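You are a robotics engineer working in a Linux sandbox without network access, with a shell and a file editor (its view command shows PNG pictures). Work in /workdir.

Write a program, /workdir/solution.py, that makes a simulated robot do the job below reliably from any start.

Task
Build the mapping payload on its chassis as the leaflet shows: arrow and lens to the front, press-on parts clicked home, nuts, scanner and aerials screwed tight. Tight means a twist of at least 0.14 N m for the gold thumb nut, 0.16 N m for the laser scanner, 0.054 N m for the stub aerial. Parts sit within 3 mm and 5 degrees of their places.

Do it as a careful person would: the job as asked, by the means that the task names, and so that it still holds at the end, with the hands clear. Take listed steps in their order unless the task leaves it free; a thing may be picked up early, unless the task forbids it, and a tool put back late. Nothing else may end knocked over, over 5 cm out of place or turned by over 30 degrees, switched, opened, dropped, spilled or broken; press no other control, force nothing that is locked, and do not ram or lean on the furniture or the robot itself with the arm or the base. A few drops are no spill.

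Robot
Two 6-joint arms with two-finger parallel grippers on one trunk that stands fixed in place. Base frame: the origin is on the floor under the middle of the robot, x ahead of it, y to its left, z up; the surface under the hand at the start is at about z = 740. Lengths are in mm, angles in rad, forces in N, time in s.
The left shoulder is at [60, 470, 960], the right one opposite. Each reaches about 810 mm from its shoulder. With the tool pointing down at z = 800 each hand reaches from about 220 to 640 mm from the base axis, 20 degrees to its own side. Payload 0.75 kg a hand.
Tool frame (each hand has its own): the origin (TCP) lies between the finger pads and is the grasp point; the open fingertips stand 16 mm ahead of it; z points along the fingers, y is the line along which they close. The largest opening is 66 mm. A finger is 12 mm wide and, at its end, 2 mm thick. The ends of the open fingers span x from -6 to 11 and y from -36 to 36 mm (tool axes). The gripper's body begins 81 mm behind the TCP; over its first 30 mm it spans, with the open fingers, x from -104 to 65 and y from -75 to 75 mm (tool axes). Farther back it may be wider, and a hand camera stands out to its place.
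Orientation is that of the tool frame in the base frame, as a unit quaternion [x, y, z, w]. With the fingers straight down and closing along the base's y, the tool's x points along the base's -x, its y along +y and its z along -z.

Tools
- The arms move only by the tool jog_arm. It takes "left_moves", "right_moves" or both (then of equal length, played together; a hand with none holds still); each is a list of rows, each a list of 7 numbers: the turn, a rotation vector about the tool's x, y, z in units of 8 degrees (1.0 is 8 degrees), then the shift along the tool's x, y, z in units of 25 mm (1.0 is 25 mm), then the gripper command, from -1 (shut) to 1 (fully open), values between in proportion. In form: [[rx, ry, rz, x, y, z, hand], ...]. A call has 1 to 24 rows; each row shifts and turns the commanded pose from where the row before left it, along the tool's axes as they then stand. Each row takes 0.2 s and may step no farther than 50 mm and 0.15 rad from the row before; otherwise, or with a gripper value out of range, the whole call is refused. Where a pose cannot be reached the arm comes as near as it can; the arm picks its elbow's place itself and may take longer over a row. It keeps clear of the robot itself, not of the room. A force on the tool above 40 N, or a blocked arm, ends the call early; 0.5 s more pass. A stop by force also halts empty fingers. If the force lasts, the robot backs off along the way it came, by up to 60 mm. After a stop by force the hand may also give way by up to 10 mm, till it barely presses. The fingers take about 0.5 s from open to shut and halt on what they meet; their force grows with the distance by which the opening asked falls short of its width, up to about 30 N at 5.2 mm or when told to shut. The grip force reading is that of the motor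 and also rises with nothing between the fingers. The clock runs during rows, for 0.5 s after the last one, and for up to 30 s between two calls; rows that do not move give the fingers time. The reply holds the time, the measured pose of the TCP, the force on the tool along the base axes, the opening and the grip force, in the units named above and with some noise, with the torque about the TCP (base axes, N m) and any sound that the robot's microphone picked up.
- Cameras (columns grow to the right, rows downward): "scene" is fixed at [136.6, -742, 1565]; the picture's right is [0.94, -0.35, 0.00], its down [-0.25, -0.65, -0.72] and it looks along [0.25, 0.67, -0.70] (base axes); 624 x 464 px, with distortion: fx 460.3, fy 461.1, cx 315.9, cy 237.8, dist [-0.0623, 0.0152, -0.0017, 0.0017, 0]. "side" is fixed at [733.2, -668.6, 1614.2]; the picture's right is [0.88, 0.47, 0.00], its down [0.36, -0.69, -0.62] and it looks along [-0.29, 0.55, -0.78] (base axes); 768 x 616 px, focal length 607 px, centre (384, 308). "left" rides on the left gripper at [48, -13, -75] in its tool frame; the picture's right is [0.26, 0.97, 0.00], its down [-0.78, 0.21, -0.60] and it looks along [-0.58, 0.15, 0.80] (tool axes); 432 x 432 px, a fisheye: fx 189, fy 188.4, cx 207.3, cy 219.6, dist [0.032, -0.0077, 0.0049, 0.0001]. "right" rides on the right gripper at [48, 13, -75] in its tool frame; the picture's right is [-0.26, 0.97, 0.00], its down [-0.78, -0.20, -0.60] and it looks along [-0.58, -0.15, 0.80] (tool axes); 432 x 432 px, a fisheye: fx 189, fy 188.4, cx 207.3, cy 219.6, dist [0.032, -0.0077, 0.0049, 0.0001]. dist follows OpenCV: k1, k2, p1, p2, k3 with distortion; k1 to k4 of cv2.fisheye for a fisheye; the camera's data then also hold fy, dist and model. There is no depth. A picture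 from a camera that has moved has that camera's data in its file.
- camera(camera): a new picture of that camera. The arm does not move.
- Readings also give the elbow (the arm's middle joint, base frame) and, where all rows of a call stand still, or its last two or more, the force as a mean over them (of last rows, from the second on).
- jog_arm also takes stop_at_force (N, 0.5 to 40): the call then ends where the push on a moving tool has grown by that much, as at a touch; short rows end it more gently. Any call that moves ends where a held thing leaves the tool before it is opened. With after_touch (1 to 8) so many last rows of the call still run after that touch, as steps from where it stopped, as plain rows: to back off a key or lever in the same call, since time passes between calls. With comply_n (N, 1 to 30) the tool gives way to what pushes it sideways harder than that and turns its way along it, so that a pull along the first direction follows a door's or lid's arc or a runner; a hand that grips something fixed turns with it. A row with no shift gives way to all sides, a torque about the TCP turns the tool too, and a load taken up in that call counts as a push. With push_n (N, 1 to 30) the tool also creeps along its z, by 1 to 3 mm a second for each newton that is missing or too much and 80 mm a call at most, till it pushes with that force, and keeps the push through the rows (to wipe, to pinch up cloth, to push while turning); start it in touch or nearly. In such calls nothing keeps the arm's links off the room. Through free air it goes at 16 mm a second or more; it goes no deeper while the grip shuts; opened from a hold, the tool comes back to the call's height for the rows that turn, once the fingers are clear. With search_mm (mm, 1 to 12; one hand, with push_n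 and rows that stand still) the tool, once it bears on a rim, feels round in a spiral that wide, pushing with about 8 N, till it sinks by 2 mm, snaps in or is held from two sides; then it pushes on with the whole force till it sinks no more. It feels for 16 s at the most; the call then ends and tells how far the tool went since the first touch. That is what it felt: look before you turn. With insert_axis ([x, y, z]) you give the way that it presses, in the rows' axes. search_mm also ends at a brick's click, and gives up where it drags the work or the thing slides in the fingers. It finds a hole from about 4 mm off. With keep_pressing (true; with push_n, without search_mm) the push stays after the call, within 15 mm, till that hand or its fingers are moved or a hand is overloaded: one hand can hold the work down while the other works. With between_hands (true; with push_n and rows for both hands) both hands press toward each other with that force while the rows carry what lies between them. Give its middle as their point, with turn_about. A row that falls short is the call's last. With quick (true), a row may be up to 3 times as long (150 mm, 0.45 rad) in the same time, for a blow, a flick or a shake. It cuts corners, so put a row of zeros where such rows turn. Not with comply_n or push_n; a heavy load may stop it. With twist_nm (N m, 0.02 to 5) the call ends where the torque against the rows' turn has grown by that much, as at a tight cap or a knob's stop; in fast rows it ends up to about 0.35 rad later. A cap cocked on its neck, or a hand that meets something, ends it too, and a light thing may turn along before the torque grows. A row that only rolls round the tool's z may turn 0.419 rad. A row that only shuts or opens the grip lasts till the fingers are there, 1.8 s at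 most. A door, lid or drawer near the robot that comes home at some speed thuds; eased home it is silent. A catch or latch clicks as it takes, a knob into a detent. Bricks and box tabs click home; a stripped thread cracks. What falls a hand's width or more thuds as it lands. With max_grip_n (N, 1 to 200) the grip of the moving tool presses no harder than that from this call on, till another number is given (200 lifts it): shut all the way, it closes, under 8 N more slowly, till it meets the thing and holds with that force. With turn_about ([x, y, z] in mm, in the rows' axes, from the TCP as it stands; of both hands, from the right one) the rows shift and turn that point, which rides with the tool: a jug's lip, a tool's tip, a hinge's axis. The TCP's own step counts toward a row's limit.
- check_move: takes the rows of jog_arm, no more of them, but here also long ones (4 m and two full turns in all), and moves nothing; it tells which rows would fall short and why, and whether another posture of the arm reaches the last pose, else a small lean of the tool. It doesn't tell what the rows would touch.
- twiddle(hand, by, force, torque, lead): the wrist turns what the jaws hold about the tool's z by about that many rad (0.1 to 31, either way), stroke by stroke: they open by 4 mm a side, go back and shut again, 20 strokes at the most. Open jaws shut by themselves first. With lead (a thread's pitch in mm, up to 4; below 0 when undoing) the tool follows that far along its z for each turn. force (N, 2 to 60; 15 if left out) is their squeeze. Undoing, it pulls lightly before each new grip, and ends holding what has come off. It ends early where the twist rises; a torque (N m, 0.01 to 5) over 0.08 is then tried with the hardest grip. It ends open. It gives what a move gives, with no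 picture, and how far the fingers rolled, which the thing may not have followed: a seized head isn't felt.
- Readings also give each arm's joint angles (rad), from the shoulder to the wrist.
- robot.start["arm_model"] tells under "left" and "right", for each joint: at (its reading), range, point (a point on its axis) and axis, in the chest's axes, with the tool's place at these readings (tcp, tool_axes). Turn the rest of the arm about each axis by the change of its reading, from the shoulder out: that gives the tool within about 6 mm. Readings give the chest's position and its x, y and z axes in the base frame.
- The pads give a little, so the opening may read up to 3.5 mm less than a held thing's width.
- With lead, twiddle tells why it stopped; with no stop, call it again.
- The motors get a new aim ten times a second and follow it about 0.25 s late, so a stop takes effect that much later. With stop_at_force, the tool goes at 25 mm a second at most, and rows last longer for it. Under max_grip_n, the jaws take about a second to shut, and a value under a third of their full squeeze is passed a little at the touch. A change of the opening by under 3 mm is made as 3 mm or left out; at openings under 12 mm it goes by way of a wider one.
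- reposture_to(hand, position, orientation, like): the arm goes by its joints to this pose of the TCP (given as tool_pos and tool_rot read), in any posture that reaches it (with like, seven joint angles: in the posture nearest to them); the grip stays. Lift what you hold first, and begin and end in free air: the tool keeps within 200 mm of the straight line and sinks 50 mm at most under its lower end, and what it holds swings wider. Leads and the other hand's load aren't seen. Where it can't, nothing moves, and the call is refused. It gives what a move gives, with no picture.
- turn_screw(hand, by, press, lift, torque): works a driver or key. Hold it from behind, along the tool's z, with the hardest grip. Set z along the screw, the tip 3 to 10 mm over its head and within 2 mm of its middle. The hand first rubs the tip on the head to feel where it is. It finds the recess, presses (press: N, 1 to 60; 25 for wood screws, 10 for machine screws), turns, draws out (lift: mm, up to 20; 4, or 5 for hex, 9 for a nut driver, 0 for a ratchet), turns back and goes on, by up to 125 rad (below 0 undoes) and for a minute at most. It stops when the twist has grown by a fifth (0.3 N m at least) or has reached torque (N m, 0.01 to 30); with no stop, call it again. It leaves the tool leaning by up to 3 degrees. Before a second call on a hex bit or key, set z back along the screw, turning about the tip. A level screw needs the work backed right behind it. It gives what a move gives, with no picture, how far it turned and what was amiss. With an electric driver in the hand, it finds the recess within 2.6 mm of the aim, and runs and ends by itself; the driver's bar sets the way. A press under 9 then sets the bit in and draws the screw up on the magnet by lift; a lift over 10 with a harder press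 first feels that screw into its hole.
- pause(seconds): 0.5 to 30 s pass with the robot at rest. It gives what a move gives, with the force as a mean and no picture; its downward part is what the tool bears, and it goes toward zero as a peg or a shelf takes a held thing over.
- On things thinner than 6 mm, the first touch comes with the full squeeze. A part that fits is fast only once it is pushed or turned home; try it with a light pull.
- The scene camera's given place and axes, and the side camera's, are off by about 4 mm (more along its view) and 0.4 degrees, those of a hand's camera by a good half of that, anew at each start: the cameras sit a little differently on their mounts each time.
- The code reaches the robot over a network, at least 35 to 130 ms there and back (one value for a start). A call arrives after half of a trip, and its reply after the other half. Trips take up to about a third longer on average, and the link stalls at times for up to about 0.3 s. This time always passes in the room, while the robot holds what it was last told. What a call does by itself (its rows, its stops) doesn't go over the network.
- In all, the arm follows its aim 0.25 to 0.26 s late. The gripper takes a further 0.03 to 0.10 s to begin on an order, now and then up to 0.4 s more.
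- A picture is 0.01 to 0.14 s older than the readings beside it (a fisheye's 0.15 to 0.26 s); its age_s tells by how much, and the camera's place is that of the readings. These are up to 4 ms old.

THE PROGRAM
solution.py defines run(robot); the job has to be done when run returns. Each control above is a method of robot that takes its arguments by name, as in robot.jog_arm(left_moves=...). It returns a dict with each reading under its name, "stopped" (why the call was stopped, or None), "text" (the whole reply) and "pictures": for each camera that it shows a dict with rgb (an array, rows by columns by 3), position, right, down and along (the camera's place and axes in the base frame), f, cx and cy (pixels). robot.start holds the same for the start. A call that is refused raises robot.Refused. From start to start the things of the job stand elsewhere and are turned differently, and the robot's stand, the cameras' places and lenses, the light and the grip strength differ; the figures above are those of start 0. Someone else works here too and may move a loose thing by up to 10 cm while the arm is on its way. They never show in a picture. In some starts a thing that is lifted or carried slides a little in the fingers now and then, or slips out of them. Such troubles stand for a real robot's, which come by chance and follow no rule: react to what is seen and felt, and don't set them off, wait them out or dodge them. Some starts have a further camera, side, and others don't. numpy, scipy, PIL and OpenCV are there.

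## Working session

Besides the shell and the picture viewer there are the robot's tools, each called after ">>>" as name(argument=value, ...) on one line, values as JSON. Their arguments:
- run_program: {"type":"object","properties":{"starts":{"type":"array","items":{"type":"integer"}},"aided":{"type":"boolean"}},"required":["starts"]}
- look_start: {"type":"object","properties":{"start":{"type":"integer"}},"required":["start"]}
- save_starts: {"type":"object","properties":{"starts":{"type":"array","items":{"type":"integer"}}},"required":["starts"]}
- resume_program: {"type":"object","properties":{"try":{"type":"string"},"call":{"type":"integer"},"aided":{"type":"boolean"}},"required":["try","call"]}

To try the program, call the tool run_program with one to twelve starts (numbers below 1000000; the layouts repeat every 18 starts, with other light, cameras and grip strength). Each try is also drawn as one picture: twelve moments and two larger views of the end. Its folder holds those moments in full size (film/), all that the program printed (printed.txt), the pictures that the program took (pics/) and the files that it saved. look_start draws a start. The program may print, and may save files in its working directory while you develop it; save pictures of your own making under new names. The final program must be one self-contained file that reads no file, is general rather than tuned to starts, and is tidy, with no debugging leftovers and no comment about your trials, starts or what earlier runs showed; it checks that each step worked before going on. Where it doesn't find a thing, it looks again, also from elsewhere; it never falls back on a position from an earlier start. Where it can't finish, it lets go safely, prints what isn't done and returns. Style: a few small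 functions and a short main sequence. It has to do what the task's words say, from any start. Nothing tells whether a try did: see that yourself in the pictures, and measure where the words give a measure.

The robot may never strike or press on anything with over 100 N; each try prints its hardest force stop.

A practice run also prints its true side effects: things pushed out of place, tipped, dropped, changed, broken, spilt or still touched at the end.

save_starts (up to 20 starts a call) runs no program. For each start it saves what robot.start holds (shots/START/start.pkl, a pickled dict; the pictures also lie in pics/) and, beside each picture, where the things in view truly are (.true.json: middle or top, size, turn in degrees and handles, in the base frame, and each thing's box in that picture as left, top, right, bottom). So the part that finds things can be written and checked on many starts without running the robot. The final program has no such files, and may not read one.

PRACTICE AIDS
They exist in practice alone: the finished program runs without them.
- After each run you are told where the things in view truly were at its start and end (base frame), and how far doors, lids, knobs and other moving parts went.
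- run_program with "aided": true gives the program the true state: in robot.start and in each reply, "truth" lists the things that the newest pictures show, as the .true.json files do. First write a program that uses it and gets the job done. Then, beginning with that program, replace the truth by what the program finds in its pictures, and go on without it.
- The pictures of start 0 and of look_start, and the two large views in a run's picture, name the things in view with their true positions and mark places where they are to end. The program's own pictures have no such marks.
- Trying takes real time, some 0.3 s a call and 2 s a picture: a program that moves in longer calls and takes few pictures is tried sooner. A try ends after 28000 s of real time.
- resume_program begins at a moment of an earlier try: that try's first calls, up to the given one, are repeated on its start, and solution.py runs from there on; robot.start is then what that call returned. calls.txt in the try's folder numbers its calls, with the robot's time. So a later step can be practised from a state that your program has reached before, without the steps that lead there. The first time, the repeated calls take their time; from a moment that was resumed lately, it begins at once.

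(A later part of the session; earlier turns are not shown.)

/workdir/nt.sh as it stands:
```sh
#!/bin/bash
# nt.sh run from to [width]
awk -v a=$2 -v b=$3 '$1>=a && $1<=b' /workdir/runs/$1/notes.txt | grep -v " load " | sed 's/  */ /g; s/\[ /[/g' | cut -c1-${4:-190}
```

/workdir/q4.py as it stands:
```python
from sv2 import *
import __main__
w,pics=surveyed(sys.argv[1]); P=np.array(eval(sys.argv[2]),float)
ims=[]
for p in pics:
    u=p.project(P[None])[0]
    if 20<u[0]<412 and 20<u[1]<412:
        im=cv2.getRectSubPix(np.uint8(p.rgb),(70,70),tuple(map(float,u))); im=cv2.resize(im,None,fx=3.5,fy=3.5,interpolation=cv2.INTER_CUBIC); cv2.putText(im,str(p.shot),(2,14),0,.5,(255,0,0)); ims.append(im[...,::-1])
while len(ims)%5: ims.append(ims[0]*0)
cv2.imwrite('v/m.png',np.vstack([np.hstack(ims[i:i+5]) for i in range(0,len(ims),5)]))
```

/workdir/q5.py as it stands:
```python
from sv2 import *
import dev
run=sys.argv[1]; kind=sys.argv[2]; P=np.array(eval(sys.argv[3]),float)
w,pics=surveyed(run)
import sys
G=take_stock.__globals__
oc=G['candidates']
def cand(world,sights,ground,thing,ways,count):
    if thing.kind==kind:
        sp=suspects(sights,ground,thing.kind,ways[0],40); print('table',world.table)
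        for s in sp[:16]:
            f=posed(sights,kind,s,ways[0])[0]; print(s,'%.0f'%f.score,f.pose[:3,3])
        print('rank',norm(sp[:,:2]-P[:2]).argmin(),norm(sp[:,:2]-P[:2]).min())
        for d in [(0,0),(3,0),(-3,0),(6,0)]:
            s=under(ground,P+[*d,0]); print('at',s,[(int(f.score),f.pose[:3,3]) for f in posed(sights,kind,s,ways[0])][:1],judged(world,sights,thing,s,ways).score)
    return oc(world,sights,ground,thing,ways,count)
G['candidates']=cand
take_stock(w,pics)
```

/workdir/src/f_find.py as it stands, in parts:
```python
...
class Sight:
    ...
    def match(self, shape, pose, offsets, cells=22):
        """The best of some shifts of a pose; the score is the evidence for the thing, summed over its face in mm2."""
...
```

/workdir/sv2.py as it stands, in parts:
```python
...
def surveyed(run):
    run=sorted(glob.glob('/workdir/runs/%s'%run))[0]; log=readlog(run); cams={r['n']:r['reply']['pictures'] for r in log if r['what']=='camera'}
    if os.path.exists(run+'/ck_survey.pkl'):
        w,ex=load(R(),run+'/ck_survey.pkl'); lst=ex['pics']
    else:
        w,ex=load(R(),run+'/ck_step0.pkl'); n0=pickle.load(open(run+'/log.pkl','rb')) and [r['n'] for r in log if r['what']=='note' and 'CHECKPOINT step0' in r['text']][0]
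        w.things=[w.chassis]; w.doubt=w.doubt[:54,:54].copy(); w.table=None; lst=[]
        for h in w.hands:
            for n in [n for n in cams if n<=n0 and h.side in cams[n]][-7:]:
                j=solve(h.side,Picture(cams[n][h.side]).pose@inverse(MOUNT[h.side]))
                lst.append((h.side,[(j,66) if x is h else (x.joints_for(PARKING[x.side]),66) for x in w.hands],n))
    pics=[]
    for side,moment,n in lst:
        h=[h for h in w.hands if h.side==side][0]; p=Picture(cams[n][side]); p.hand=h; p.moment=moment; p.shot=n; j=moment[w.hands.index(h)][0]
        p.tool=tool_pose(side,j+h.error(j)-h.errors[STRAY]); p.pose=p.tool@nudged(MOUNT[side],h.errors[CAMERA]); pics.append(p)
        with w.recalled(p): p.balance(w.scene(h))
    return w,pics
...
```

View /workdir/runs/034_start65/film.png

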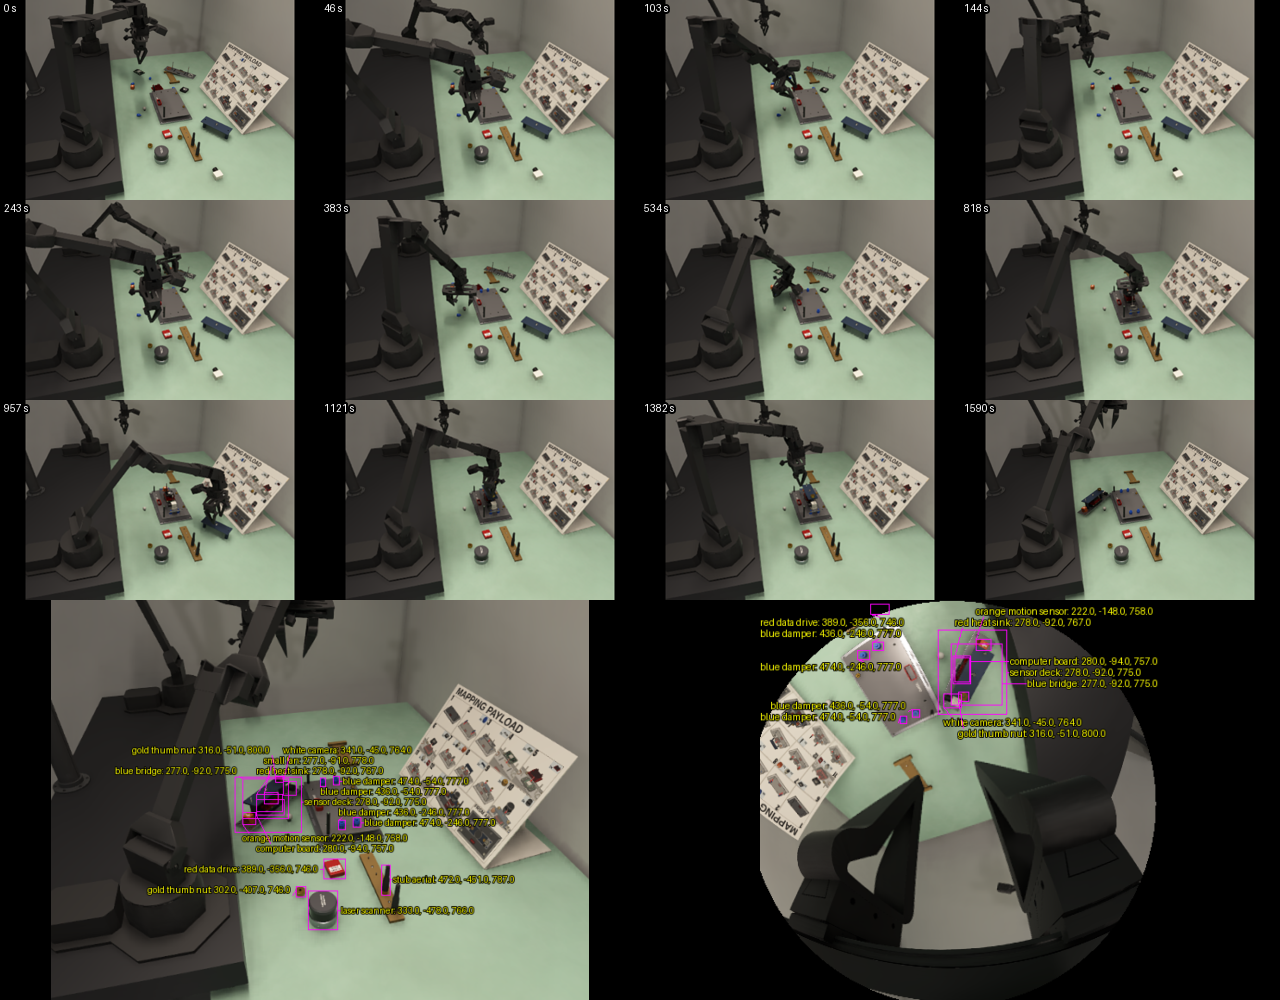

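```bash
cd /workdir && ./nt.sh 034_start65 694 720 220 | head -30; echo ....; ./nt.sh 034_start65 840 1031 230
```

```text
694 1008s look 0.62 0.64 0.63 [-0.04 0.65 0.05] TRUE [455 -150 813] d[2 -1 0] yaw 90(-0) tilt 0(0) foot 786
694 1008s CHECKPOINT step11 call 694
701 1021s inspect nut 0.52 TRUE [438 -390 746] d[2 0 0] yaw -84(-6) tilt 0(0) foot 740
701 1021s PLAN nut 1.89 right True [-0. 0. -1.] [0. 0. -1.] [456.63 -206.54 832.33]
708 1029s at nut right miss [-0.08 -0.31 0.37] q 0.52
711 1032s held 0.49 [1.09 0.03 0.1 -0.38 1.67 -0.18] gap 18.60 of 20
715 1040s look 0.55 0.64 0.51 [-7.31 -0.31 35.15] TRUE [449 -210 874] d[1 -1 0] yaw 50(9) tilt 2(2) foot 867
717 1042s look 0.53 0.49 0.54 [-3.92 0.51 22.2 ] TRUE [451 -207 861] d[2 -1 0] yaw 51(9) tilt 4(2) foot 854
720 1046s land [0.66 0.29] 0.22
....
840 1282s stroke 6.22 twist 0.31 0.26 [0.74 0.58 -0.89 -0.17 0.15 1.63] [-5.8 -4.6 5. ] 18.40
841 1283s stroke 6.25 twist 0.16 0.11 [1.44 0.91 -0.85 -0.02 -0.08 0.95] [-4.6 -2.5 4.7] 19.00
842 1285s stroke 6.29 twist -0.05 -0.09 [2.02 0.66 -1.12 0.09 -0.1 0.28] [-7.4 -3.4 2.5] 18.40
845 1291s regrip [0.1 -0.15 0.34]
847 1293s stroke 6.33 twist 0.05 0.00 [-0.07 -0.27 -0.31 -0.12 0.08 0.7 ] [-6.5 -4.2 4. ] 18.60
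848 1294s stroke 6.36 twist 0.24 0.19 [0.34 -0.45 -0.78 -0.33 0.1 1.04] [-7.9 -6.2 2.3] 17.80
849 1296s stroke 6.40 twist 0.25 0.20 [-0.09 -0.22 -0.97 -0.29 -0.07 1.49] [-4.6 -4.2 1.7] 18.60
850 1297s stroke 6.43 twist 0.13 0.08 [-0.08 0.42 -1.05 -0.22 -0.08 0.56] [-6.6 -6. 1.9] 19.00
851 1298s stroke 6.47 twist 0.05 0.00 [0.07 0.64 -1.3 -0.24 -0.1 0.63] [-7.3 -5.1 3.3] 18.40
857 1304s look 0.51 0.57 0.58 [-0.3 -0.42 0.56] TRUE [455 -206 839] d[2 -1 0] yaw 11(49) tilt 0(0) foot 832
858 1304s look 0.50 0.56 0.63 [0.25 -0.31 -0.06] TRUE [455 -206 839] d[2 -1 0] yaw 11(49) tilt 0(0) foot 832
858 1304s CHECKPOINT step12 call 858
916 1390s search nut inf 0.53 [455.68 -208. 844.68]
922 1401s inspect nut 0.65 TRUE [455 -206 839] d[3 -1 0] yaw 11(-100) tilt 0(4) foot 832
922 1401s PLAN nut 2.20 right True [0.05 0.04 -1. ] [-0. -0. -1.] [456.85 -94.63 832.3 ]
933 1414s at nut right miss [0.11 -0.39 1.49] q 0.66
936 1417s held 0.49 [0.27 0.17 1.13 0.7 -2.3 0.03] gap 19.20 of 20
938 1421s ** None stopped in row 11 (right hand): the held thing left the tool; the commanded pose is now the measured one
938 1421s SETBACK the nut slipped out of the fingers
949 1434s search nut 160 0.65 [457.86 -177.41 831.89]
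955 1443s inspect nut 0.81 TRUE [460 -172 829] d[2 -1 0] yaw 63(-153) tilt 7(7) foot 821
955 1443s PLAN nut 20.26 right False [-0.04 0.08 -1. ] [0.07 0.05 -1. ] [300. -80. 740.]
967 1461s at nut right miss [0.16 0.44 -0.21] q 0.64
970 1464s held 0.45 [-0.82 -0.16 -0.64 -0.39 -8.01 -0.16] gap 17.80 of 20.72
972 1469s ** None stopped in row 14 (right hand): the force on the tool passed its limit at 40 N (the readings are from after the stop); the commanded pose is now the m
972 1469s SETBACK the right arm was held up
978 1476s ** None stopped in row 5 (right hand): the force on the tool passed its limit at 40 N (the readings are from after the stop); the commanded pose is now the me
982 1482s ** None stopped in row 6 (right hand): the force on the tool passed its limit at 40 N (the readings are from after the stop); the commanded pose is now the me
986 1488s ** None stopped in row 6 (right hand): the force on the tool passed its limit at 40 N (the readings are from after the stop); the commanded pose is now the me
992 1496s inspect nut 0.40 TRUE [315 -74 846] d[2 -1 -1] yaw -166(-74) tilt 20(28) foot 835
992 1496s PLAN nut 3.12 right True [-0.26 0.39 -0.88] [-0. -0. -1.] [456.85 -94.63 832.31]
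997 1515s SETBACK the nut is not where it was
1024 1574s inspect nut 0.25 TRUE [316 -51 800] d[7 -34 -54] yaw -167(0) tilt 8(180) foot 792
1028 1589s ** None stopped in row 10 (right hand): the arm was blocked; the commanded pose is now the measured one
1028 1589s SETBACK the right arm was held up
```

```bash
cd /workdir && grep -n "found\|stock" runs/034_start65/notes.txt | cut -c1-150 | head -40; python3 q4.py 034_start65 "[302,-407,746]"; python3 q5.py 034_start65 nut "[302,-407,746]"
```

```text
1:93 148s found leaflet 0.78 [ 698.14 -216.46  740.  ]
2:93 148s found bridge 0.92 [ 602.29 -390.53  740.  ]
3:93 148s found deck 0.73 [616.19 168.   752.  ]
4:93 148s found scanner 1.15 [ 334.   -475.41  740.  ]
5:93 148s found board 1.01 [355.9 252.5 740. ]
6:93 148s found heat sink 0.83 [430.   29.9 740. ]
7:93 148s found fan 1.30 [583.03 -30.31 740.  ]
8:93 148s found drive 0.87 [ 390.   -332.31  746.  ]
9:93 148s found motion sensor 0.94 [290.    63.42 740.  ]
10:93 148s found camera 0.83 [ 500.54 -610.43  751.  ]
11:93 148s found aerial 0.66 [ 474.   -449.91  747.99]
12:93 148s found aerial 0.64 [ 475.58 -503.48  747.97]
13:93 148s found damper 1.02 [ 279.8  -196.18  748.  ]
14:93 148s found damper 0.96 [529.11 -10.24 748.  ]
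15:93 148s found damper 0.96 [303.12 107.83 748.  ]
16:93 148s found damper 0.90 [416.38 150.24 748.  ]
17:93 148s found nut 0.85 [ 439.06 -388.    740.  ]
18:93 148s found marker 0.96 [ 323.75 -157.05  740.  ]
19:93 148s found marker 0.88 [ 634.56 -205.75  740.  ]
20:93 148s stock chassis  [ 456.38 -149.99  788.1 ] 
21:93 148s stock rack  [ 474.46 -424.55  743.99] 
22:93 148s stock cradle  [554.57 134.4  746.44] 
23:93 148s stock leaflet  [ 801.33 -219.97  873.13] 
24:93 148s stock bridge  [ 605.43 -390.79  766.49] TRUE [ 604 -391  767] d[ 1  0 -1] yaw -54(0) tilt 0(0) foot 740
25:93 148s stock deck  [619.21 170.15 780.6 ] TRUE [619 170 780] d[0 0 1] yaw -42(0) tilt 5(5) foot 740
26:93 148s stock scanner  [ 334.4  -476.65  765.56] TRUE [ 333 -478  766] d[1 1 0] yaw -96(6) tilt 0(0) foot 740
27:93 148s stock board  [357.1  253.02 748.05] TRUE [357 254 748] d[ 0 -1  0] yaw 120(-0) tilt 0(0) foot 740
28:93 148s stock heat sink  [431.46  29.8  748.58] TRUE [431  30 749] d[0 0 0] yaw 9(1) tilt 0(0) foot 740
29:93 148s stock fan  [582.47 -30.86 745.1 ] TRUE [580 -31 746] d[ 2  0 -1] yaw -50(0) tilt 0(0) foot 740
30:93 148s stock drive  [ 389.71 -355.05  746.17] TRUE [ 389 -356  746] d[1 1 0] yaw 6(-1) tilt 90(90) foot 740
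31:93 148s stock motion sensor  [290.3   62.47 749.85] TRUE [290  63 750] d[ 0 -1  0] yaw -26(1) tilt 0(0) foot 740
32:93 148s stock camera  [ 512.81 -598.31  751.02] TRUE [ 510 -599  751] d[3 1 0] yaw 90(7) tilt 90(90) foot 740
33:93 148s stock aerial  [ 473.67 -449.94  785.69] TRUE [ 472 -451  787] d[ 2  1 -1] yaw -90(-1) tilt 0(0) foot 748
34:93 148s stock aerial  [ 473.74 -502.35  785.75] TRUE [ 472 -451  787] d[  2 -51  -1] yaw -90(-1) tilt 0(0) foot 748
35:93 148s stock damper  [ 289.55 -198.34  747.94] TRUE [ 288 -199  748] d[2 1 0] yaw 160(2) tilt 90(90) foot 740
36:93 148s stock damper  [524.    -1.22 747.96] TRUE [523  -2 748] d[1 1 0] yaw -64(-1) tilt 90(90) foot 740
37:93 148s stock damper  [294.17 104.27 748.05] TRUE [293 105 748] d[ 1 -1  0] yaw 20(-1) tilt 90(90) foot 740
38:93 148s stock damper  [410.65 140.99 748.01] TRUE [410 141 748] d[1 0 0] yaw 70(-3) tilt 90(90) foot 740
39:93 148s stock nut  [ 439.03 -388.58  746.22] TRUE [ 438 -390  746] d[1 1 0] yaw -84(-6) tilt 0(0) foot 740
40:93 148s stock nut LOST [400.     0.   746.17] TRUE [ 438 -390  746] d[-38 390   0] yaw -84(-6) tilt 0(0) foot 740
table ((np.float64(198.0), np.float64(-596.0)), (np.float64(858.0), np.float64(468.0)))
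[422.   -24.   748.13] -376 [422.71 -27.9  748.13]
[ 438. -380.  740.] -49 [ 441.55 -386.39  740.  ]
[ 318. -148.  740.] -167 [ 323.68 -153.68  740.  ]
[538. 248. 740.] -56 [548.65 237.35 740.  ]
[ 638. -204.  740.] -517 [ 642.61 -205.06  740.  ]
rank 1 138.6542462386205
at [ 302. -407.  740.] [(0, array([ 291.35, -417.65,  740.  ]))] 0.0
at [ 305. -407.  740.] [(0, array([ 294.35, -417.65,  740.  ]))] 0.0
at [ 299. -407.  740.] [(0, array([ 288.35, -417.65,  740.  ]))] 0.0
at [ 308. -407.  740.] [(0, array([ 297.35, -417.65,  740.  ]))] 0.0Traceback (most recent call last):
  File "/workdir/q4.py", line 10, in <module>
    cv2.imwrite('v/m.png',np.vstack([np.hstack(ims[i:i+5]) for i in range(0,len(ims),5)]))
                          ~~~~~~~~~^^^^^^^^^^^^^^^^^^^^^^^^^^^^^^^^^^^^^^^^^^^^^^^^^^^^^^
    return _nx.concatenate(arrs, 0, dtype=dtype, casting=casting)
           ~~~~~~~~~~~~~~~^^^^^^^^^^^^^^^^^^^^^^^^^^^^^^^^^^^^^^^
ValueError: need at least one array to concatenate
```

View /workdir/v/m.png

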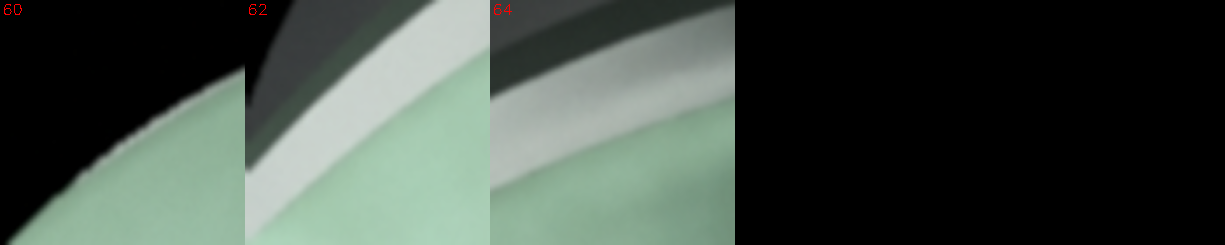

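```bash
cd /workdir && sed -i "s/'CHECKPOINT step0' in r\['text'\]/r['text'].startswith('found')/" sv2.py && python3 q4.py 034_start65 "[302,-407,746]"; python3 q5.py 034_start65 nut "[302,-407,746]"
```

```text
table ((np.float64(198.0), np.float64(-600.0)), (np.float64(858.0), np.float64(468.0)))
[ 438. -388.  740.] 202 [ 439.06 -388.    740.  ]
[538. 248. 740.] -59 [548.65 237.35 740.  ]
rank 0 137.32079230764728
at [ 302. -407.  740.] [(-534, array([ 302., -407.,  740.]))] 0.26964593463846553
at [ 305. -407.  740.] [(-534, array([ 302.16, -407.  ,  740.  ]))] 0.26723040835204126
at [ 299. -407.  740.] [(-533, array([ 302.9, -407. ,  740. ]))] 0.2704490035810817
at [ 308. -407.  740.] [(-534, array([ 302.32, -407.  ,  740.  ]))] 0.2690310818690057
```

View /workdir/v/m.png

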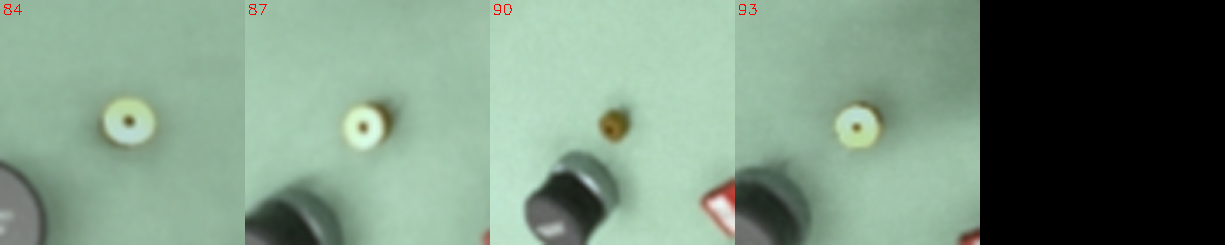

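```bash
cd /workdir && cat src/c_camera.py src/e_world.py
```

```text
# ----------------------------------------------------------------------------
# Pictures, and how the edges of known shapes are found in them
# ----------------------------------------------------------------------------

class Picture:
    def __init__(self, data):
        self.pose = shift(*data["position"])
        self.pose[:3, :3] = Rotation.from_matrix(np.c_[data["right"], data["down"], data["along"]]).as_matrix()
        self.focal = np.array([data["f"], data.get("fy", data["f"])], float)
        self.middle = np.array([data["cx"], data["cy"]], float)
        self.dist = np.array(data.get("dist", [0] * 5), float)
        self.fisheye = data.get("model") == "fisheye"
        self.rgb = np.asarray(data["rgb"], np.float32)

    def slopes(self):
        """The colour steps of broad edges, to the right and downward."""
        return np.gradient(5.5 * cv2.GaussianBlur(self.rgb, (0, 0), 2), axis=(1, 0))

    def grid(self, step):
        """Every so many pixels: where they are, and their directions."""
        pixels = np.stack(np.meshgrid(*(np.arange((step - 1) / 2, size, step) for size in self.rgb.shape[1::-1])), -1)
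        return pixels, self.rays(pixels).reshape(-1, 3)

    def bare_table(self, colours, scene):
        """Which of the colours of a coarse grid are those of the table, be it green or glaring white."""
        pixels, rays = self.grid(6)
        red, green, blue = np.moveaxis(colours, -1, 0)
        bare = (cast(scene, self.pose[:3, 3], rays)[4] == TABLE).all(1).reshape(green.shape) & self.shows(pixels, 6) & (green > 30)
        if bare.sum() < 30:
            return green > np.median(green)
        tint = (2 * green - red - blue) / (green + 30)
        table = bare & (tint >= 0.6 * np.percentile(tint[bare], 85))
        table |= bare & (green > 248) & (np.percentile(green[table], 90) > 240)
        return table & (green > 0.4 * np.median(green[table]))

    def balance(self, scene):
        """Scales the picture so that the table has its usual green: on the whole (smooth), and in each place (even)."""
        coarse = cv2.resize(self.rgb, None, fx=1 / 6, fy=1 / 6, interpolation=cv2.INTER_AREA)
        table = self.bare_table(coarse, scene)
        gain = (np.array(TABLE[:3]) / np.percentile(coarse[table], 55, axis=0)).astype(np.float32)
        known = np.dstack([coarse * gain, table]) * cv2.erode(table.astype(np.float32), np.ones((2, 2)))[..., None]
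        light = sum(share * cv2.GaussianBlur(known, (0, 0), width) for share, width in ((1, 1.3), (0.2, 4), (0.02, 14))) + 1e-3 * np.array([*TABLE[:3], 1])
        light = cv2.resize((light[..., :3] / light[..., 3:] / TABLE[:3]).astype(np.float32), self.rgb.shape[1::-1])
        self.rgb = self.rgb * gain
        self.smooth = cv2.GaussianBlur(self.rgb, (0, 0), 0.6)
        self.even, self.table = self.smooth / light, cv2.resize(table.astype(np.float32), self.rgb.shape[1::-1])

    def project(self, points):
        """Pixels of points given in the base frame."""
        x, y, z = np.moveaxis((points - self.pose[:3, 3]) @ self.pose[:3, :3], -1, 0)
        if self.fisheye:
            radius = np.hypot(x, y) + 1e-9
            angle = np.arctan2(radius, z)
            scale = angle * np.polyval([*self.dist[::-1], 1], angle ** 2) / radius
            return np.stack([x * scale, y * scale], -1) * self.focal + self.middle
        z = np.maximum(z, 0.5 * np.hypot(x, y) + 1e-6)
        return self.distorted(x / z, y / z) * self.focal + self.middle

    def distorted(self, x, y):
        k1, k2, p1, p2, k3 = self.dist
        r2 = x * x + y * y
        gain = np.polyval([k3, k2, k1, 1], r2)
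        return np.stack([x * gain + 2 * p1 * x * y + p2 * (r2 + 2 * x * x),
                         y * gain + 2 * p2 * x * y + p1 * (r2 + 2 * y * y)], -1)

    def rays(self, pixels):
        """Unit directions of pixels in the base frame."""
        seen = (np.asarray(pixels, float) - self.middle) / self.focal
        if self.fisheye:
            radius = angle = norm(seen) + 1e-9
            for _ in range(6):
                angle = radius / np.polyval([*self.dist[::-1], 1], angle ** 2)
            local = np.concatenate([seen * (np.sin(angle) / radius)[..., None], np.cos(angle)[..., None]], -1)
        else:
            ideal = seen.copy()
            for _ in range(6):
                ideal += seen - self.distorted(ideal[..., 0], ideal[..., 1])
            local = unit(np.concatenate([ideal, np.ones_like(ideal[..., :1])], -1))
        return local @ self.pose[:3, :3].T

    def shows(self, pixels, margin=3):
        size = np.array(self.rgb.shape[1::-1]) - 1
        inside = ((pixels > margin) & (pixels < size - margin)).all(-1)
        return inside & (norm(pixels - self.middle) < 216 - margin) if self.fisheye else inside

    def colours(self, pixels, image=None):
        """Colours at pixels given as an array of rows by columns by 2."""
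        image = self.smooth if image is None else image
        return cv2.remap(image, pixels.astype(np.float32), None, cv2.INTER_LINEAR, borderMode=cv2.BORDER_REPLICATE)


def cast(scene, eye, rays):
    """What rays meet among (shape, pose) pairs: distance, index in scene (-1: table), solid, normal, paint."""
    depth, thing, solid = np.full(len(rays), np.inf), np.full(len(rays), -1), np.full(len(rays), -1)
    normal, paint = np.tile(UP, (len(rays), 1)), np.tile(np.array(TABLE, float), (len(rays), 1))
    spot = eye + rays * ((TABLE_Z - eye[2]) / np.minimum(rays[:, 2:], -1e-3))
    paint[(spot[:, 0] > 900) | (spot[:, 0] < 190) | (np.abs(spot[:, 1]) > 630)] = ANYTHING
    for i, (shape, pose) in enumerate(scene):
        offset = carry(pose, shape.centre) - eye
        reach = offset @ offset - shape.radius ** 2
        chosen = np.flatnonzero(rays @ offset > (np.sqrt(reach) if reach > 0 else -np.inf))
        if len(chosen):
            found, index, face = shape.cast(carry(inverse(pose), eye), rays[chosen] @ pose[:3, :3])
            hit = found < depth[chosen]
            chosen = chosen[hit]
            depth[chosen], thing[chosen], solid[chosen] = found[hit], i, index[hit]
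            normal[chosen], paint[chosen] = face[hit] @ pose[:3, :3].T, shape.paints[index[hit]]
    return depth, thing, solid, normal, paint


def lit(paint, normal):
    """The colour that a paint takes on a face under light from above."""
    return paint[..., :3] * (0.68 + 0.32 * normal[..., 2:])


class Edges:
    """The edges that one thing of a scene should show in a picture."""

    def __init__(self, picture, scene, index, most=350):
        shape, pose = scene[index]
        self.picture, eye, pixel = picture, picture.pose[:3, 3], 1 / picture.focal[0]
        edge, along = shape.outline(carry(inverse(pose), eye), 1.5 * pixel)
        a, b = shape.points[shape.edges[edge, 0]], shape.points[shape.edges[edge, 1]]
        self.edge, self.along, self.points, self.tangents = edge, along, a + (b - a) * along[:, None], unit(b - a)
        self.keep(picture.shows(picture.project(carry(pose, self.points))))
        self.keep(thinned(len(self.points), 3 * most))
        sight = carry(pose, self.points) - eye
        across = unit(np.cross(self.tangents @ pose[:3, :3].T, sight)) * 0.35 * pixel
        rays = unit(np.vstack([unit(sight) + across, unit(sight) - across]))
        depth, thing, solid, normal, paint = (x.reshape(2, -1, *x.shape[1:]) for x in cast(scene, eye, rays))
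        slack = 2 + 4 * pixel * norm(sight)
        own = (thing == index) & (solid == shape.owner[self.edge]) & (np.abs(depth - norm(sight)) < slack)
        alike = (paint[0] == paint[1]).all(1) & ((normal[0] * normal[1]).sum(1) > 0.85)
        self.sides = lit(paint, normal).swapaxes(0, 1)
        self.gloss = paint[..., 3].T * np.where(thing >= 0, 1.3 - 0.3 * normal[..., 2], 1).T
        self.keep(own.any(0) & (depth > norm(sight) - slack).all(0) & ~alike)
        self.keep(thinned(len(self.points), most))

    def keep(self, chosen):
        for name, value in vars(self).items():
            if isinstance(value, np.ndarray):
                setattr(self, name, value[chosen])

    def placed(self, pose):
        """Base points, pixels, normals in the picture, and pixels across the edge for each mm of shift."""
        points, eye = carry(pose, self.points), self.picture.pose[:3, 3]
        tangents = self.tangents @ pose[:3, :3].T
        across = unit(np.cross(tangents, points - eye))
        pixels, ahead, aside = self.picture.project(points + 0.1 * np.stack([0 * across, tangents, across]))
        normals = unit((ahead - pixels)[:, ::-1] * [1, -1])
        gain = ((aside - pixels) * normals).sum(1, keepdims=True) * 10
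        return points, pixels, normals * np.sign(gain), across * np.abs(gain)

    def likeness(self, steps):
        """How well colour steps (points by anything by 3) suit the paints on the two sides, from 0 to 1."""
        gleam = 1.2 * np.ptp(self.sides, axis=2, keepdims=True) * np.ones(3)
        spread = np.hstack([each * self.gloss[..., None] for each in (self.sides, gleam)])
        expected = self.sides[:, 0] - self.sides[:, 1]
        floor = 6 + 0.1 * norm(expected) + 60 * (self.gloss.max(1) >= 1)
        metric = np.linalg.inv(spread.swapaxes(1, 2) @ spread + floor[:, None, None] ** 2 * np.eye(3))
        pull = metric @ expected[..., None]
        square, mixed = ((steps @ metric) * steps).sum(-1), (steps @ pull)[..., 0]
        scale = np.clip(mixed / (square + 1e-9), 0.8, 2.5)
        misfit = scale ** 2 * square - 2 * scale * mixed + (expected * pull[..., 0]).sum(1, keepdims=True)
        power = (steps ** 2).sum(-1)
        return power / (power + 20 ** 2) / (1 + misfit / 5) ** 2

    def search(self, pixels, normals, reach):
        """Up to four edges of the picture near each point: their offsets in pixels and their likeness."""
        offsets = np.arange(-reach - 1, reach + 1.1, 0.5)
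        line = pixels[:, None] + offsets[:, None] * normals[:, None]
        aside = 0.8 * normals[:, None, ::-1] * [1, -1]
        profile = sum(self.picture.colours(line + k * aside) for k in (-1, 0, 1)) / 3
        steps = 3 * (profile[:, 2:] - profile[:, :-2])
        size = norm(steps)
        before, here, after = size[:, :-2], size[:, 1:-1], size[:, 2:]
        weight = self.likeness(steps[:, 1:-1]) * ((here > before) & (here >= after))
        place = offsets[2:-2] + 0.25 * (after - before) / np.maximum(2 * here - before - after, 1e-3)
        best = np.argsort(-weight / (1 + (offsets[2:-2] / reach) ** 2), 1)[:, :4]
        weight = np.take_along_axis(weight, best, 1)
        return np.where(weight > 0, np.take_along_axis(place, best, 1), 0), weight


def thinned(count, most):
    return np.linspace(0, count - 1, min(count, most)).astype(int)


def matched(places, weights, expected, width):
    """The likeliest offset of each edge point and the trust in it, given a spread of width pixels."""
    odds = weights * np.exp(-0.5 * ((places - expected[:, None]) / width) ** 2)
    total = odds.sum(1)
    return (odds * places).sum(1) / (total + 1e-12), total / (total + 0.25)


# ----------------------------------------------------------------------------
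# What the robot believes: one Kalman filter over the arms' errors and all poses
# ----------------------------------------------------------------------------

OFFSETS, GIVE, STRAY, CAMERA = slice(0, 6), slice(6, 12), slice(12, 18), slice(18, 24)
STRAY_SPREAD = np.array([0.001, 0.0012, 0.0015, 0.003, 0.003, 0.003])
ARM_SPREAD = np.r_[[0.015, 0.015, 0.02, 0.04, 0.035, 0.04], [0, 0.001, 0.002, 0.008, 0.008, 0], STRAY_SPREAD, [2.2] * 3, [0.004] * 3]
CHANCE = np.random.default_rng(1).normal(size=(1500, 6))


def spread(across, height, tilt, yaw):
    """The covariance of a pose from its errors in mm and degrees."""
    return np.diag([across, across, height, *np.radians([tilt, tilt, yaw])]) ** 2


def both(rotation):
    return np.kron(np.eye(2), rotation[:3, :3])


def lever(arm):
    """Carries a small motion from one point of a body to another, arm away."""
    out = np.eye(6)
    out[:3, 3:] = np.cross(np.eye(3), arm).T
    return out


class Thing:
    """Something on the table, or in a hand; then its place is kept in the tool frame."""

    def __init__(self, kind, slot):
        self.kind, self.place, self.slot = kind, shift(400, 0, TABLE_Z), slot
        self.holder, self.lost, self.setbacks, self.turns = None, True, 0, 0.0

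    @property
    def shape(self):
        return squashed_damper(max(round(self.holder.gap), 9)) if self.holder and self.kind == "damper" else SHAPES[self.kind]

    @property
    def pose(self):
        return self.holder.pose @ self.place if self.holder else self.place

    @property
    def centre(self):
        return carry(self.pose, self.shape.centre)


class Hand(Arm):
    """An arm with what the pictures have shown of its errors."""

    def __init__(self, robot, side, slot):
        self.slot, self.errors, self.load = slot, np.zeros(24), None
        super().__init__(robot, side)
        self.seen_at = self.joints.copy()

    def error(self, joints):
        return self.errors[OFFSETS] + self.errors[GIVE] * weight_torques(self.side, joints) + self.errors[STRAY]

    def read(self, reply):
        super().read(reply)
        self.known = None

    def send(self, aims, **options):
        gap = self.gap
        super().send(aims, **options)
        if self.load and self.gap < min(1.5, gap / 2):
            thing = self.load
            thing.place, thing.holder, thing.lost, self.load = thing.pose, None, True, None
            raise Setback(f"the {thing.kind} slipped out of the fingers")

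    @property
    def true_joints(self):
        return self.joints + self.error(self.joints)

    @property
    def pose(self):
        if self.known is None:
            self.known = tool_pose(self.side, self.true_joints)
        return self.known

    def joints_for(self, pose):
        joints = solve(self.side, pose)
        return joints - self.error(joints)


def located(picture, scene, index, doubt):
    """Fits a thing of the scene to the picture within its doubt: pose, quality, and the weighted edge equations."""
    shape, guess = scene[index]
    edges = Edges(picture, scene, index, 120)
    if len(edges.points) < 10:
        return guess, 0.0, None, None
    points, _, normals, gain = edges.placed(guess)
    slope = np.c_[gain, np.cross(points - guess[:3, 3], gain)]
    blur = np.sqrt(((slope @ doubt) * slope).sum(1).mean())
    starts = [guess]
    if blur > 2:
        steps = CHANCE[:int(min(40 * blur ** 2, 1500))] @ np.linalg.cholesky(doubt).T
        moved = points[:, None] + steps[:, :3] + np.cross(steps[:, 3:], (points - guess[:3, 3])[:, None])
        pixels = picture.project(moved)
        rises = sum(picture.colours(pixels, image) * normals[:, None, k:k + 1] for k, image in enumerate(picture.slopes))
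        starts += [nudged(guess, steps[k]) for k in np.argsort(-edges.likeness(rises).mean(0))[:3]]
    fits = [settled(picture, scene, index, start, doubt, blur > 1) for start in starts]
    return max(fits, key=lambda fit: fit[1])


def settled(picture, scene, index, pose, doubt, wide):
    shape, guess = scene[index]
    pull, scene = np.linalg.inv(doubt), list(scene)
    for reach, widths in [(6, (3, 2, 1.4)), (3, (1.4, 1, 0.7)), (2, (0.7, 0.6))][0 if wide else 1:]:
        scene[index] = shape, pose
        edges = Edges(picture, scene, index, int(np.clip(6 * shape.radius, 150, 450)))
        if len(edges.points) < 10:
            return pose, 0.0, None, None
        points, pixels, normals, gain = edges.placed(pose)
        places, weights = edges.search(pixels, normals, reach)
        slope, step = np.c_[gain, np.cross(points - pose[:3, 3], gain)], np.zeros(6)
        for width in np.repeat(widths, 2):
            offsets, trust = matched(places, weights, slope @ step, width)
            weight = trust / (width ** 2 + (0.25 * norm(gain)) ** 2) / 3
            firm = (slope.T * weight) @ slope
            step = np.linalg.solve(firm + pull, (slope.T * weight) @ offsets + pull @ difference(pose, guess))
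        pose = nudged(pose, step)
    return pose, trust.mean(), firm, (slope.T * weight) @ (offsets - slope @ step)


class World:
    def __init__(self, robot):
        self.robot, self.things, self.built, self.table = robot, [], [], None
        self.hands = [Hand(robot, side, slice(24 * i, 24 * i + 24)) for i, side in enumerate(SHOULDER)]
        self.doubt = np.diag(np.tile(ARM_SPREAD, 2) ** 2 + 1e-14)
        self.chassis, self.whims = self.add("chassis"), np.random.default_rng(2)

    def add(self, kind):
        """A further thing, which has yet to be found."""
        self.things.append(Thing(kind, slice(len(self.doubt), len(self.doubt) + 6)))
        self.doubt = np.pad(self.doubt, (0, 6))
        return self.things[-1]

    def reset(self, thing, pose, doubt, holder=None):
        """Starts anew with a thing at this pose in the base frame, on its own or held."""
        frame = inverse(holder.pose) if holder else np.eye(4)
        thing.place, thing.holder, thing.lost = frame @ pose, holder, False
        self.doubt[thing.slot], self.doubt[:, thing.slot] = 0, 0
        self.doubt[thing.slot, thing.slot] = both(frame) @ doubt @ both(frame).T

    def attach(self, thing, base, seat, doubt):
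        """Fixes a thing at its seat on another, so that what is seen of one tells of both."""
        self.reset(thing, base.pose @ seat, doubt)
        link = lever(thing.pose[:3, 3] - base.pose[:3, 3])
        shared = link @ self.doubt[base.slot]
        self.doubt[thing.slot] += shared
        self.doubt[:, thing.slot] += shared.T
        self.doubt[thing.slot, thing.slot] += shared[:, base.slot] @ link.T

    def loosen(self, thing, slide, swivel):
        """Allows for a held part having slid (mm) and swivelled (degrees) between the pads."""
        link = lever(thing.place[:3, 3] - PAD)
        self.doubt[thing.slot, thing.slot] += link @ np.diag([slide, 0.1 * slide, slide, *np.radians(swivel * np.array([0.25, 1, 0.25]))]) ** 2 @ link.T

    def between(self, thing, base):
        """The covariance of a thing's pose as against another's."""
        slope = self.thing_slope(thing) - lever(thing.pose[:3, 3] - base.pose[:3, 3]) @ self.thing_slope(base)
        return slope @ self.doubt @ slope.T

    def hand_slope(self, hand, point):
        """How a point that rides on a hand moves with the filter's state."""
        slope = np.zeros((6, len(self.doubt)))
        joints = jacobian(hand.side, hand.true_joints, point)
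        slope[:, hand.slot][:, :18] = np.c_[joints, joints * weight_torques(hand.side, hand.joints), joints]
        return slope

    def thing_slope(self, thing):
        slope = self.hand_slope(thing.holder, thing.pose[:3, 3]) if thing.holder else np.zeros((6, len(self.doubt)))
        slope[:, thing.slot] = both(thing.holder.pose) if thing.holder else np.eye(6)
        return slope

    def camera_slope(self, hand, point):
        slope = self.hand_slope(hand, point)
        slope[:, hand.slot][:, CAMERA] = lever(point - self.camera_pose(hand)[:3, 3]) @ both(hand.pose)
        return slope

    @staticmethod
    def camera_pose(hand):
        return hand.pose @ nudged(MOUNT[hand.side], hand.errors[CAMERA])

    def forget_stray(self):
        """The play in the joints is drawn anew as they move."""
        for hand in self.hands:
            kept = np.exp(-np.abs(hand.joints - hand.seen_at).max() / 0.3 - 0.01)
            slots = np.arange(len(self.doubt))[hand.slot][STRAY]
            self.doubt[slots] *= kept
            self.doubt[:, slots] *= kept
            self.doubt[slots, slots] += (1 - kept ** 2) * STRAY_SPREAD ** 2
            hand.errors[STRAY] *= kept
            hand.seen_at, hand.known = hand.joints.copy(), None

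    def shoot(self, hand):
        reply = self.robot.camera(camera=hand.side)
        picture = Picture(reply["pictures"][hand.side])
        hand.listen(reply)
        hand.joints = solve(hand.side, picture.pose @ inverse(MOUNT[hand.side]))
        self.forget_stray()
        picture.hand, picture.pose = hand, self.camera_pose(hand)
        picture.balance(self.scene(hand))
        picture.moment = [(each.joints.copy(), each.gap) for each in self.hands]
        return picture

    @contextlib.contextmanager
    def recalled(self, picture):
        """For a while, the hands are thought to be where they were when a picture was taken."""
        def place(moment):
            for hand, (joints, gap) in zip(self.hands, moment):
                hand.joints, hand.gap = joints, gap
            self.forget_stray()

        now = [(hand.joints, hand.gap) for hand in self.hands]
        place(picture.moment)
        picture.pose = self.camera_pose(picture.hand)
        yield
        place(now)

    @property
    def clicks(self):
        """The parts that have snapped home since the step began, less those that popped out."""
        return sum(hand.clicks for hand in self.hands)

    @property
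    def known(self):
        return [thing for thing in self.things if not thing.lost]

    def scene(self, hand):
        """The things that are known, then the looking hand's fingers, then the other hand."""
        other = self.hands[hand is self.hands[0]]
        return ([(thing.shape, thing.pose) for thing in self.known]
                + [(fingers_shape(round(hand.gap * 2) / 2), hand.pose), (hand_shape(other.side, round(other.gap)), other.pose)])

    def fit(self, picture, thing, start=None, learn=True):
        """Finds a thing (None: the fingers) near where it is believed to be, or near start, and learns from it. Returns the quality."""
        hand, scene = picture.hand, self.scene(picture.hand)
        picture.pose = self.camera_pose(hand)
        index = self.known.index(thing) if thing else len(scene) - 2
        shape, pose = scene[index]
        slope = (self.thing_slope(thing) if thing else self.hand_slope(hand, pose[:3, 3])) - self.camera_slope(hand, pose[:3, 3])
        sight = carry(pose, shape.centre) - picture.pose[:3, 3]
        floor = spread(0.12, 0.12, 9 / shape.radius, 7 / shape.radius)
        floor[:3, :3] += np.outer(sight, sight) * ((0.1 + 0.001 * norm(sight)) / shape.radius) ** 2
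        if start is None:
            found = located(picture, scene, index, slope @ self.doubt @ slope.T + floor)
        else:
            scene[index] = shape, start
            found = located(picture, scene, index, spread(7, 7, 2.5, 3))
        fitted, quality, firm, rest = found
        if not learn or quality < (0.18 if thing and thing.holder else 0.3):
            return quality
        sizes, axes = np.linalg.eigh(firm + 1e-6 * np.eye(6))
        root = (axes * np.sqrt(sizes)).T
        self.update(root @ slope, root @ difference(pose, fitted) + axes.T @ rest / np.sqrt(sizes), np.eye(6) + root @ floor @ root.T)
        return quality

    def fit_load(self, picture, thing):
        """Fits a held part, far from its last place in the fingers if it suits the picture better there."""
        self.loosen(thing, 0.8, 2)
        kept, near = self.doubt.copy(), self.fit(picture, thing, learn=False)
        self.loosen(thing, 4, 12)
        far = self.fit(picture, thing, learn=False)
        note(self, "load", near, far)
        if far < near + 0.06:
            self.doubt = kept
        return self.fit(picture, thing)

    def update(self, slope, miss, noise):
        """A Kalman step; a measure far from what was expected counts for less."""
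        expected = slope @ self.doubt @ slope.T
        self.surprise = miss @ np.linalg.solve(expected + noise, miss)
        gain = np.linalg.solve(expected + noise * max(1, self.surprise / 12), slope @ self.doubt).T
        change = gain @ miss
        self.doubt -= gain @ slope @ self.doubt
        self.doubt = (self.doubt + self.doubt.T) / 2
        for hand in self.hands:
            hand.errors += change[hand.slot]
            hand.known = None
        for thing in self.things:
            thing.place = nudged(thing.place, change[thing.slot])
```

```bash
cd /workdir && python3 - <<'E'
import glob,re,collections,numpy as np
d=collections.defaultdict(list)
for f in glob.glob('runs/03[34]_*/notes.txt'):
    for l in open(f):
        m=re.match(r'\d+ \d+s (inspect|found) ([a-z ]+?) (-?[\d.]+)',l)
        if m: d[m[1],m[2]].append(float(m[3]))
        m=re.match(r'\d+ \d+s at ([a-z ]+?) (left|right) .* q ([\d.]+)',l)
        if m: d['at',m[1]].append(float(m[3]))
for k in sorted(d): print(k,len(d[k]),np.sort(d[k])[:8],np.median(d[k]))
E
```

```text
('at', 'aerial') 66 [0.39 0.46 0.5  0.5  0.51 0.51 0.52 0.52] 0.605
('at', 'board') 25 [0.53 0.55 0.57 0.57 0.57 0.59 0.59 0.6 ] 0.62
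('at', 'bridge') 28 [0.55 0.59 0.63 0.64 0.65 0.66 0.66 0.66] 0.69
('at', 'camera') 33 [0.47 0.47 0.48 0.49 0.49 0.5  0.5  0.5 ] 0.56
('at', 'damper') 160 [0.34 0.39 0.41 0.43 0.44 0.45 0.45 0.47] 0.64
('at', 'deck') 47 [0.49 0.51 0.52 0.53 0.53 0.53 0.53 0.54] 0.58
('at', 'drive') 23 [0.61 0.63 0.63 0.64 0.65 0.66 0.66 0.67] 0.72
('at', 'fan') 27 [0.49 0.52 0.53 0.53 0.57 0.58 0.61 0.63] 0.68
('at', 'heat sink') 32 [0.3  0.46 0.46 0.47 0.49 0.49 0.5  0.51] 0.54
('at', 'marker') 43 [0.22 0.3  0.31 0.34 0.37 0.39 0.42 0.43] 0.49
('at', 'motion sensor') 22 [0.49 0.54 0.55 0.58 0.6  0.61 0.63 0.63] 0.645
('at', 'nut') 68 [0.29 0.48 0.52 0.53 0.54 0.55 0.55 0.56] 0.64
('at', 'scanner') 28 [0.5  0.5  0.5  0.51 0.51 0.52 0.53 0.53] 0.57
('found', 'aerial') 48 [0.63 0.63 0.64 0.64 0.66 0.66 0.66 0.66] 0.7
('found', 'board') 24 [0.85 0.86 0.9  0.9  0.91 0.92 0.93 0.93] 0.975
('found', 'bridge') 24 [0.68 0.73 0.79 0.83 0.83 0.87 0.88 0.88] 0.9
('found', 'camera') 24 [0.42 0.81 0.83 0.88 0.9  0.91 0.91 0.92] 0.965
('found', 'damper') 96 [0.79 0.8  0.81 0.82 0.82 0.82 0.82 0.82] 0.93
('found', 'deck') 24 [0.6  0.61 0.61 0.63 0.65 0.67 0.67 0.67] 0.695
('found', 'drive') 24 [0.72 0.73 0.77 0.78 0.79 0.81 0.83 0.84] 0.87
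('found', 'fan') 24 [0.95 0.99 1.18 1.22 1.24 1.25 1.26 1.26] 1.3050000000000002
('found', 'heat sink') 24 [0.66 0.78 0.79 0.79 0.79 0.8  0.81 0.82] 0.87
('found', 'leaflet') 24 [0.71 0.72 0.72 0.72 0.74 0.75 0.75 0.75] 0.765
('found', 'marker') 48 [0.45 0.46 0.63 0.64 0.72 0.76 0.77 0.79] 0.895
('found', 'motion sensor') 24 [0.7  0.77 0.81 0.84 0.85 0.86 0.87 0.88] 0.9
('found', 'nut') 47 [0.43 0.46 0.52 0.53 0.62 0.64 0.64 0.64] 0.83
('found', 'scanner') 24 [0.49 0.94 0.98 1.02 1.03 1.05 1.05 1.05] 1.1
('inspect', 'aerial') 51 [0.29 0.63 0.66 0.67 0.69 0.71 0.71 0.73] 0.78
('inspect', 'board') 24 [0.95 1.   1.01 1.03 1.03 1.04 1.05 1.05] 1.085
('inspect', 'bridge') 25 [0.21 0.88 0.89 0.93 0.95 0.96 0.97 1.  ] 1.02
('inspect', 'camera') 32 [0.92 0.94 0.94 0.94 0.95 0.95 0.97 0.98] 1.0
('inspect', 'damper') 123 [-0.08 -0.06 -0.05  0.01  0.09  0.66  0.73  0.76] 0.99
('inspect', 'deck') 36 [0.36 0.5  0.61 0.61 0.62 0.65 0.67 0.7 ] 0.765
('inspect', 'drive') 22 [0.85 0.92 0.92 0.97 0.98 0.98 1.   1.02] 1.04
('inspect', 'fan') 27 [-0.06  1.18  1.25  1.3   1.3   1.32  1.32  1.36] 1.41
('inspect', 'heat sink') 29 [0.69 0.8  0.82 0.85 0.86 0.86 0.9  0.9 ] 0.92
('inspect', 'marker') 72 [-0.08  0.33  0.36  0.38  0.38  0.39  0.4   0.41] 0.91
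('inspect', 'motion sensor') 21 [0.75 0.8  0.8  0.82 0.83 0.84 0.84 0.87] 0.89
('inspect', 'nut') 59 [0.02 0.25 0.4  0.52 0.56 0.65 0.66 0.81] 1.0
('inspect', 'scanner') 24 [0.9  0.9  0.91 0.96 0.99 1.05 1.06 1.06] 1.1
```

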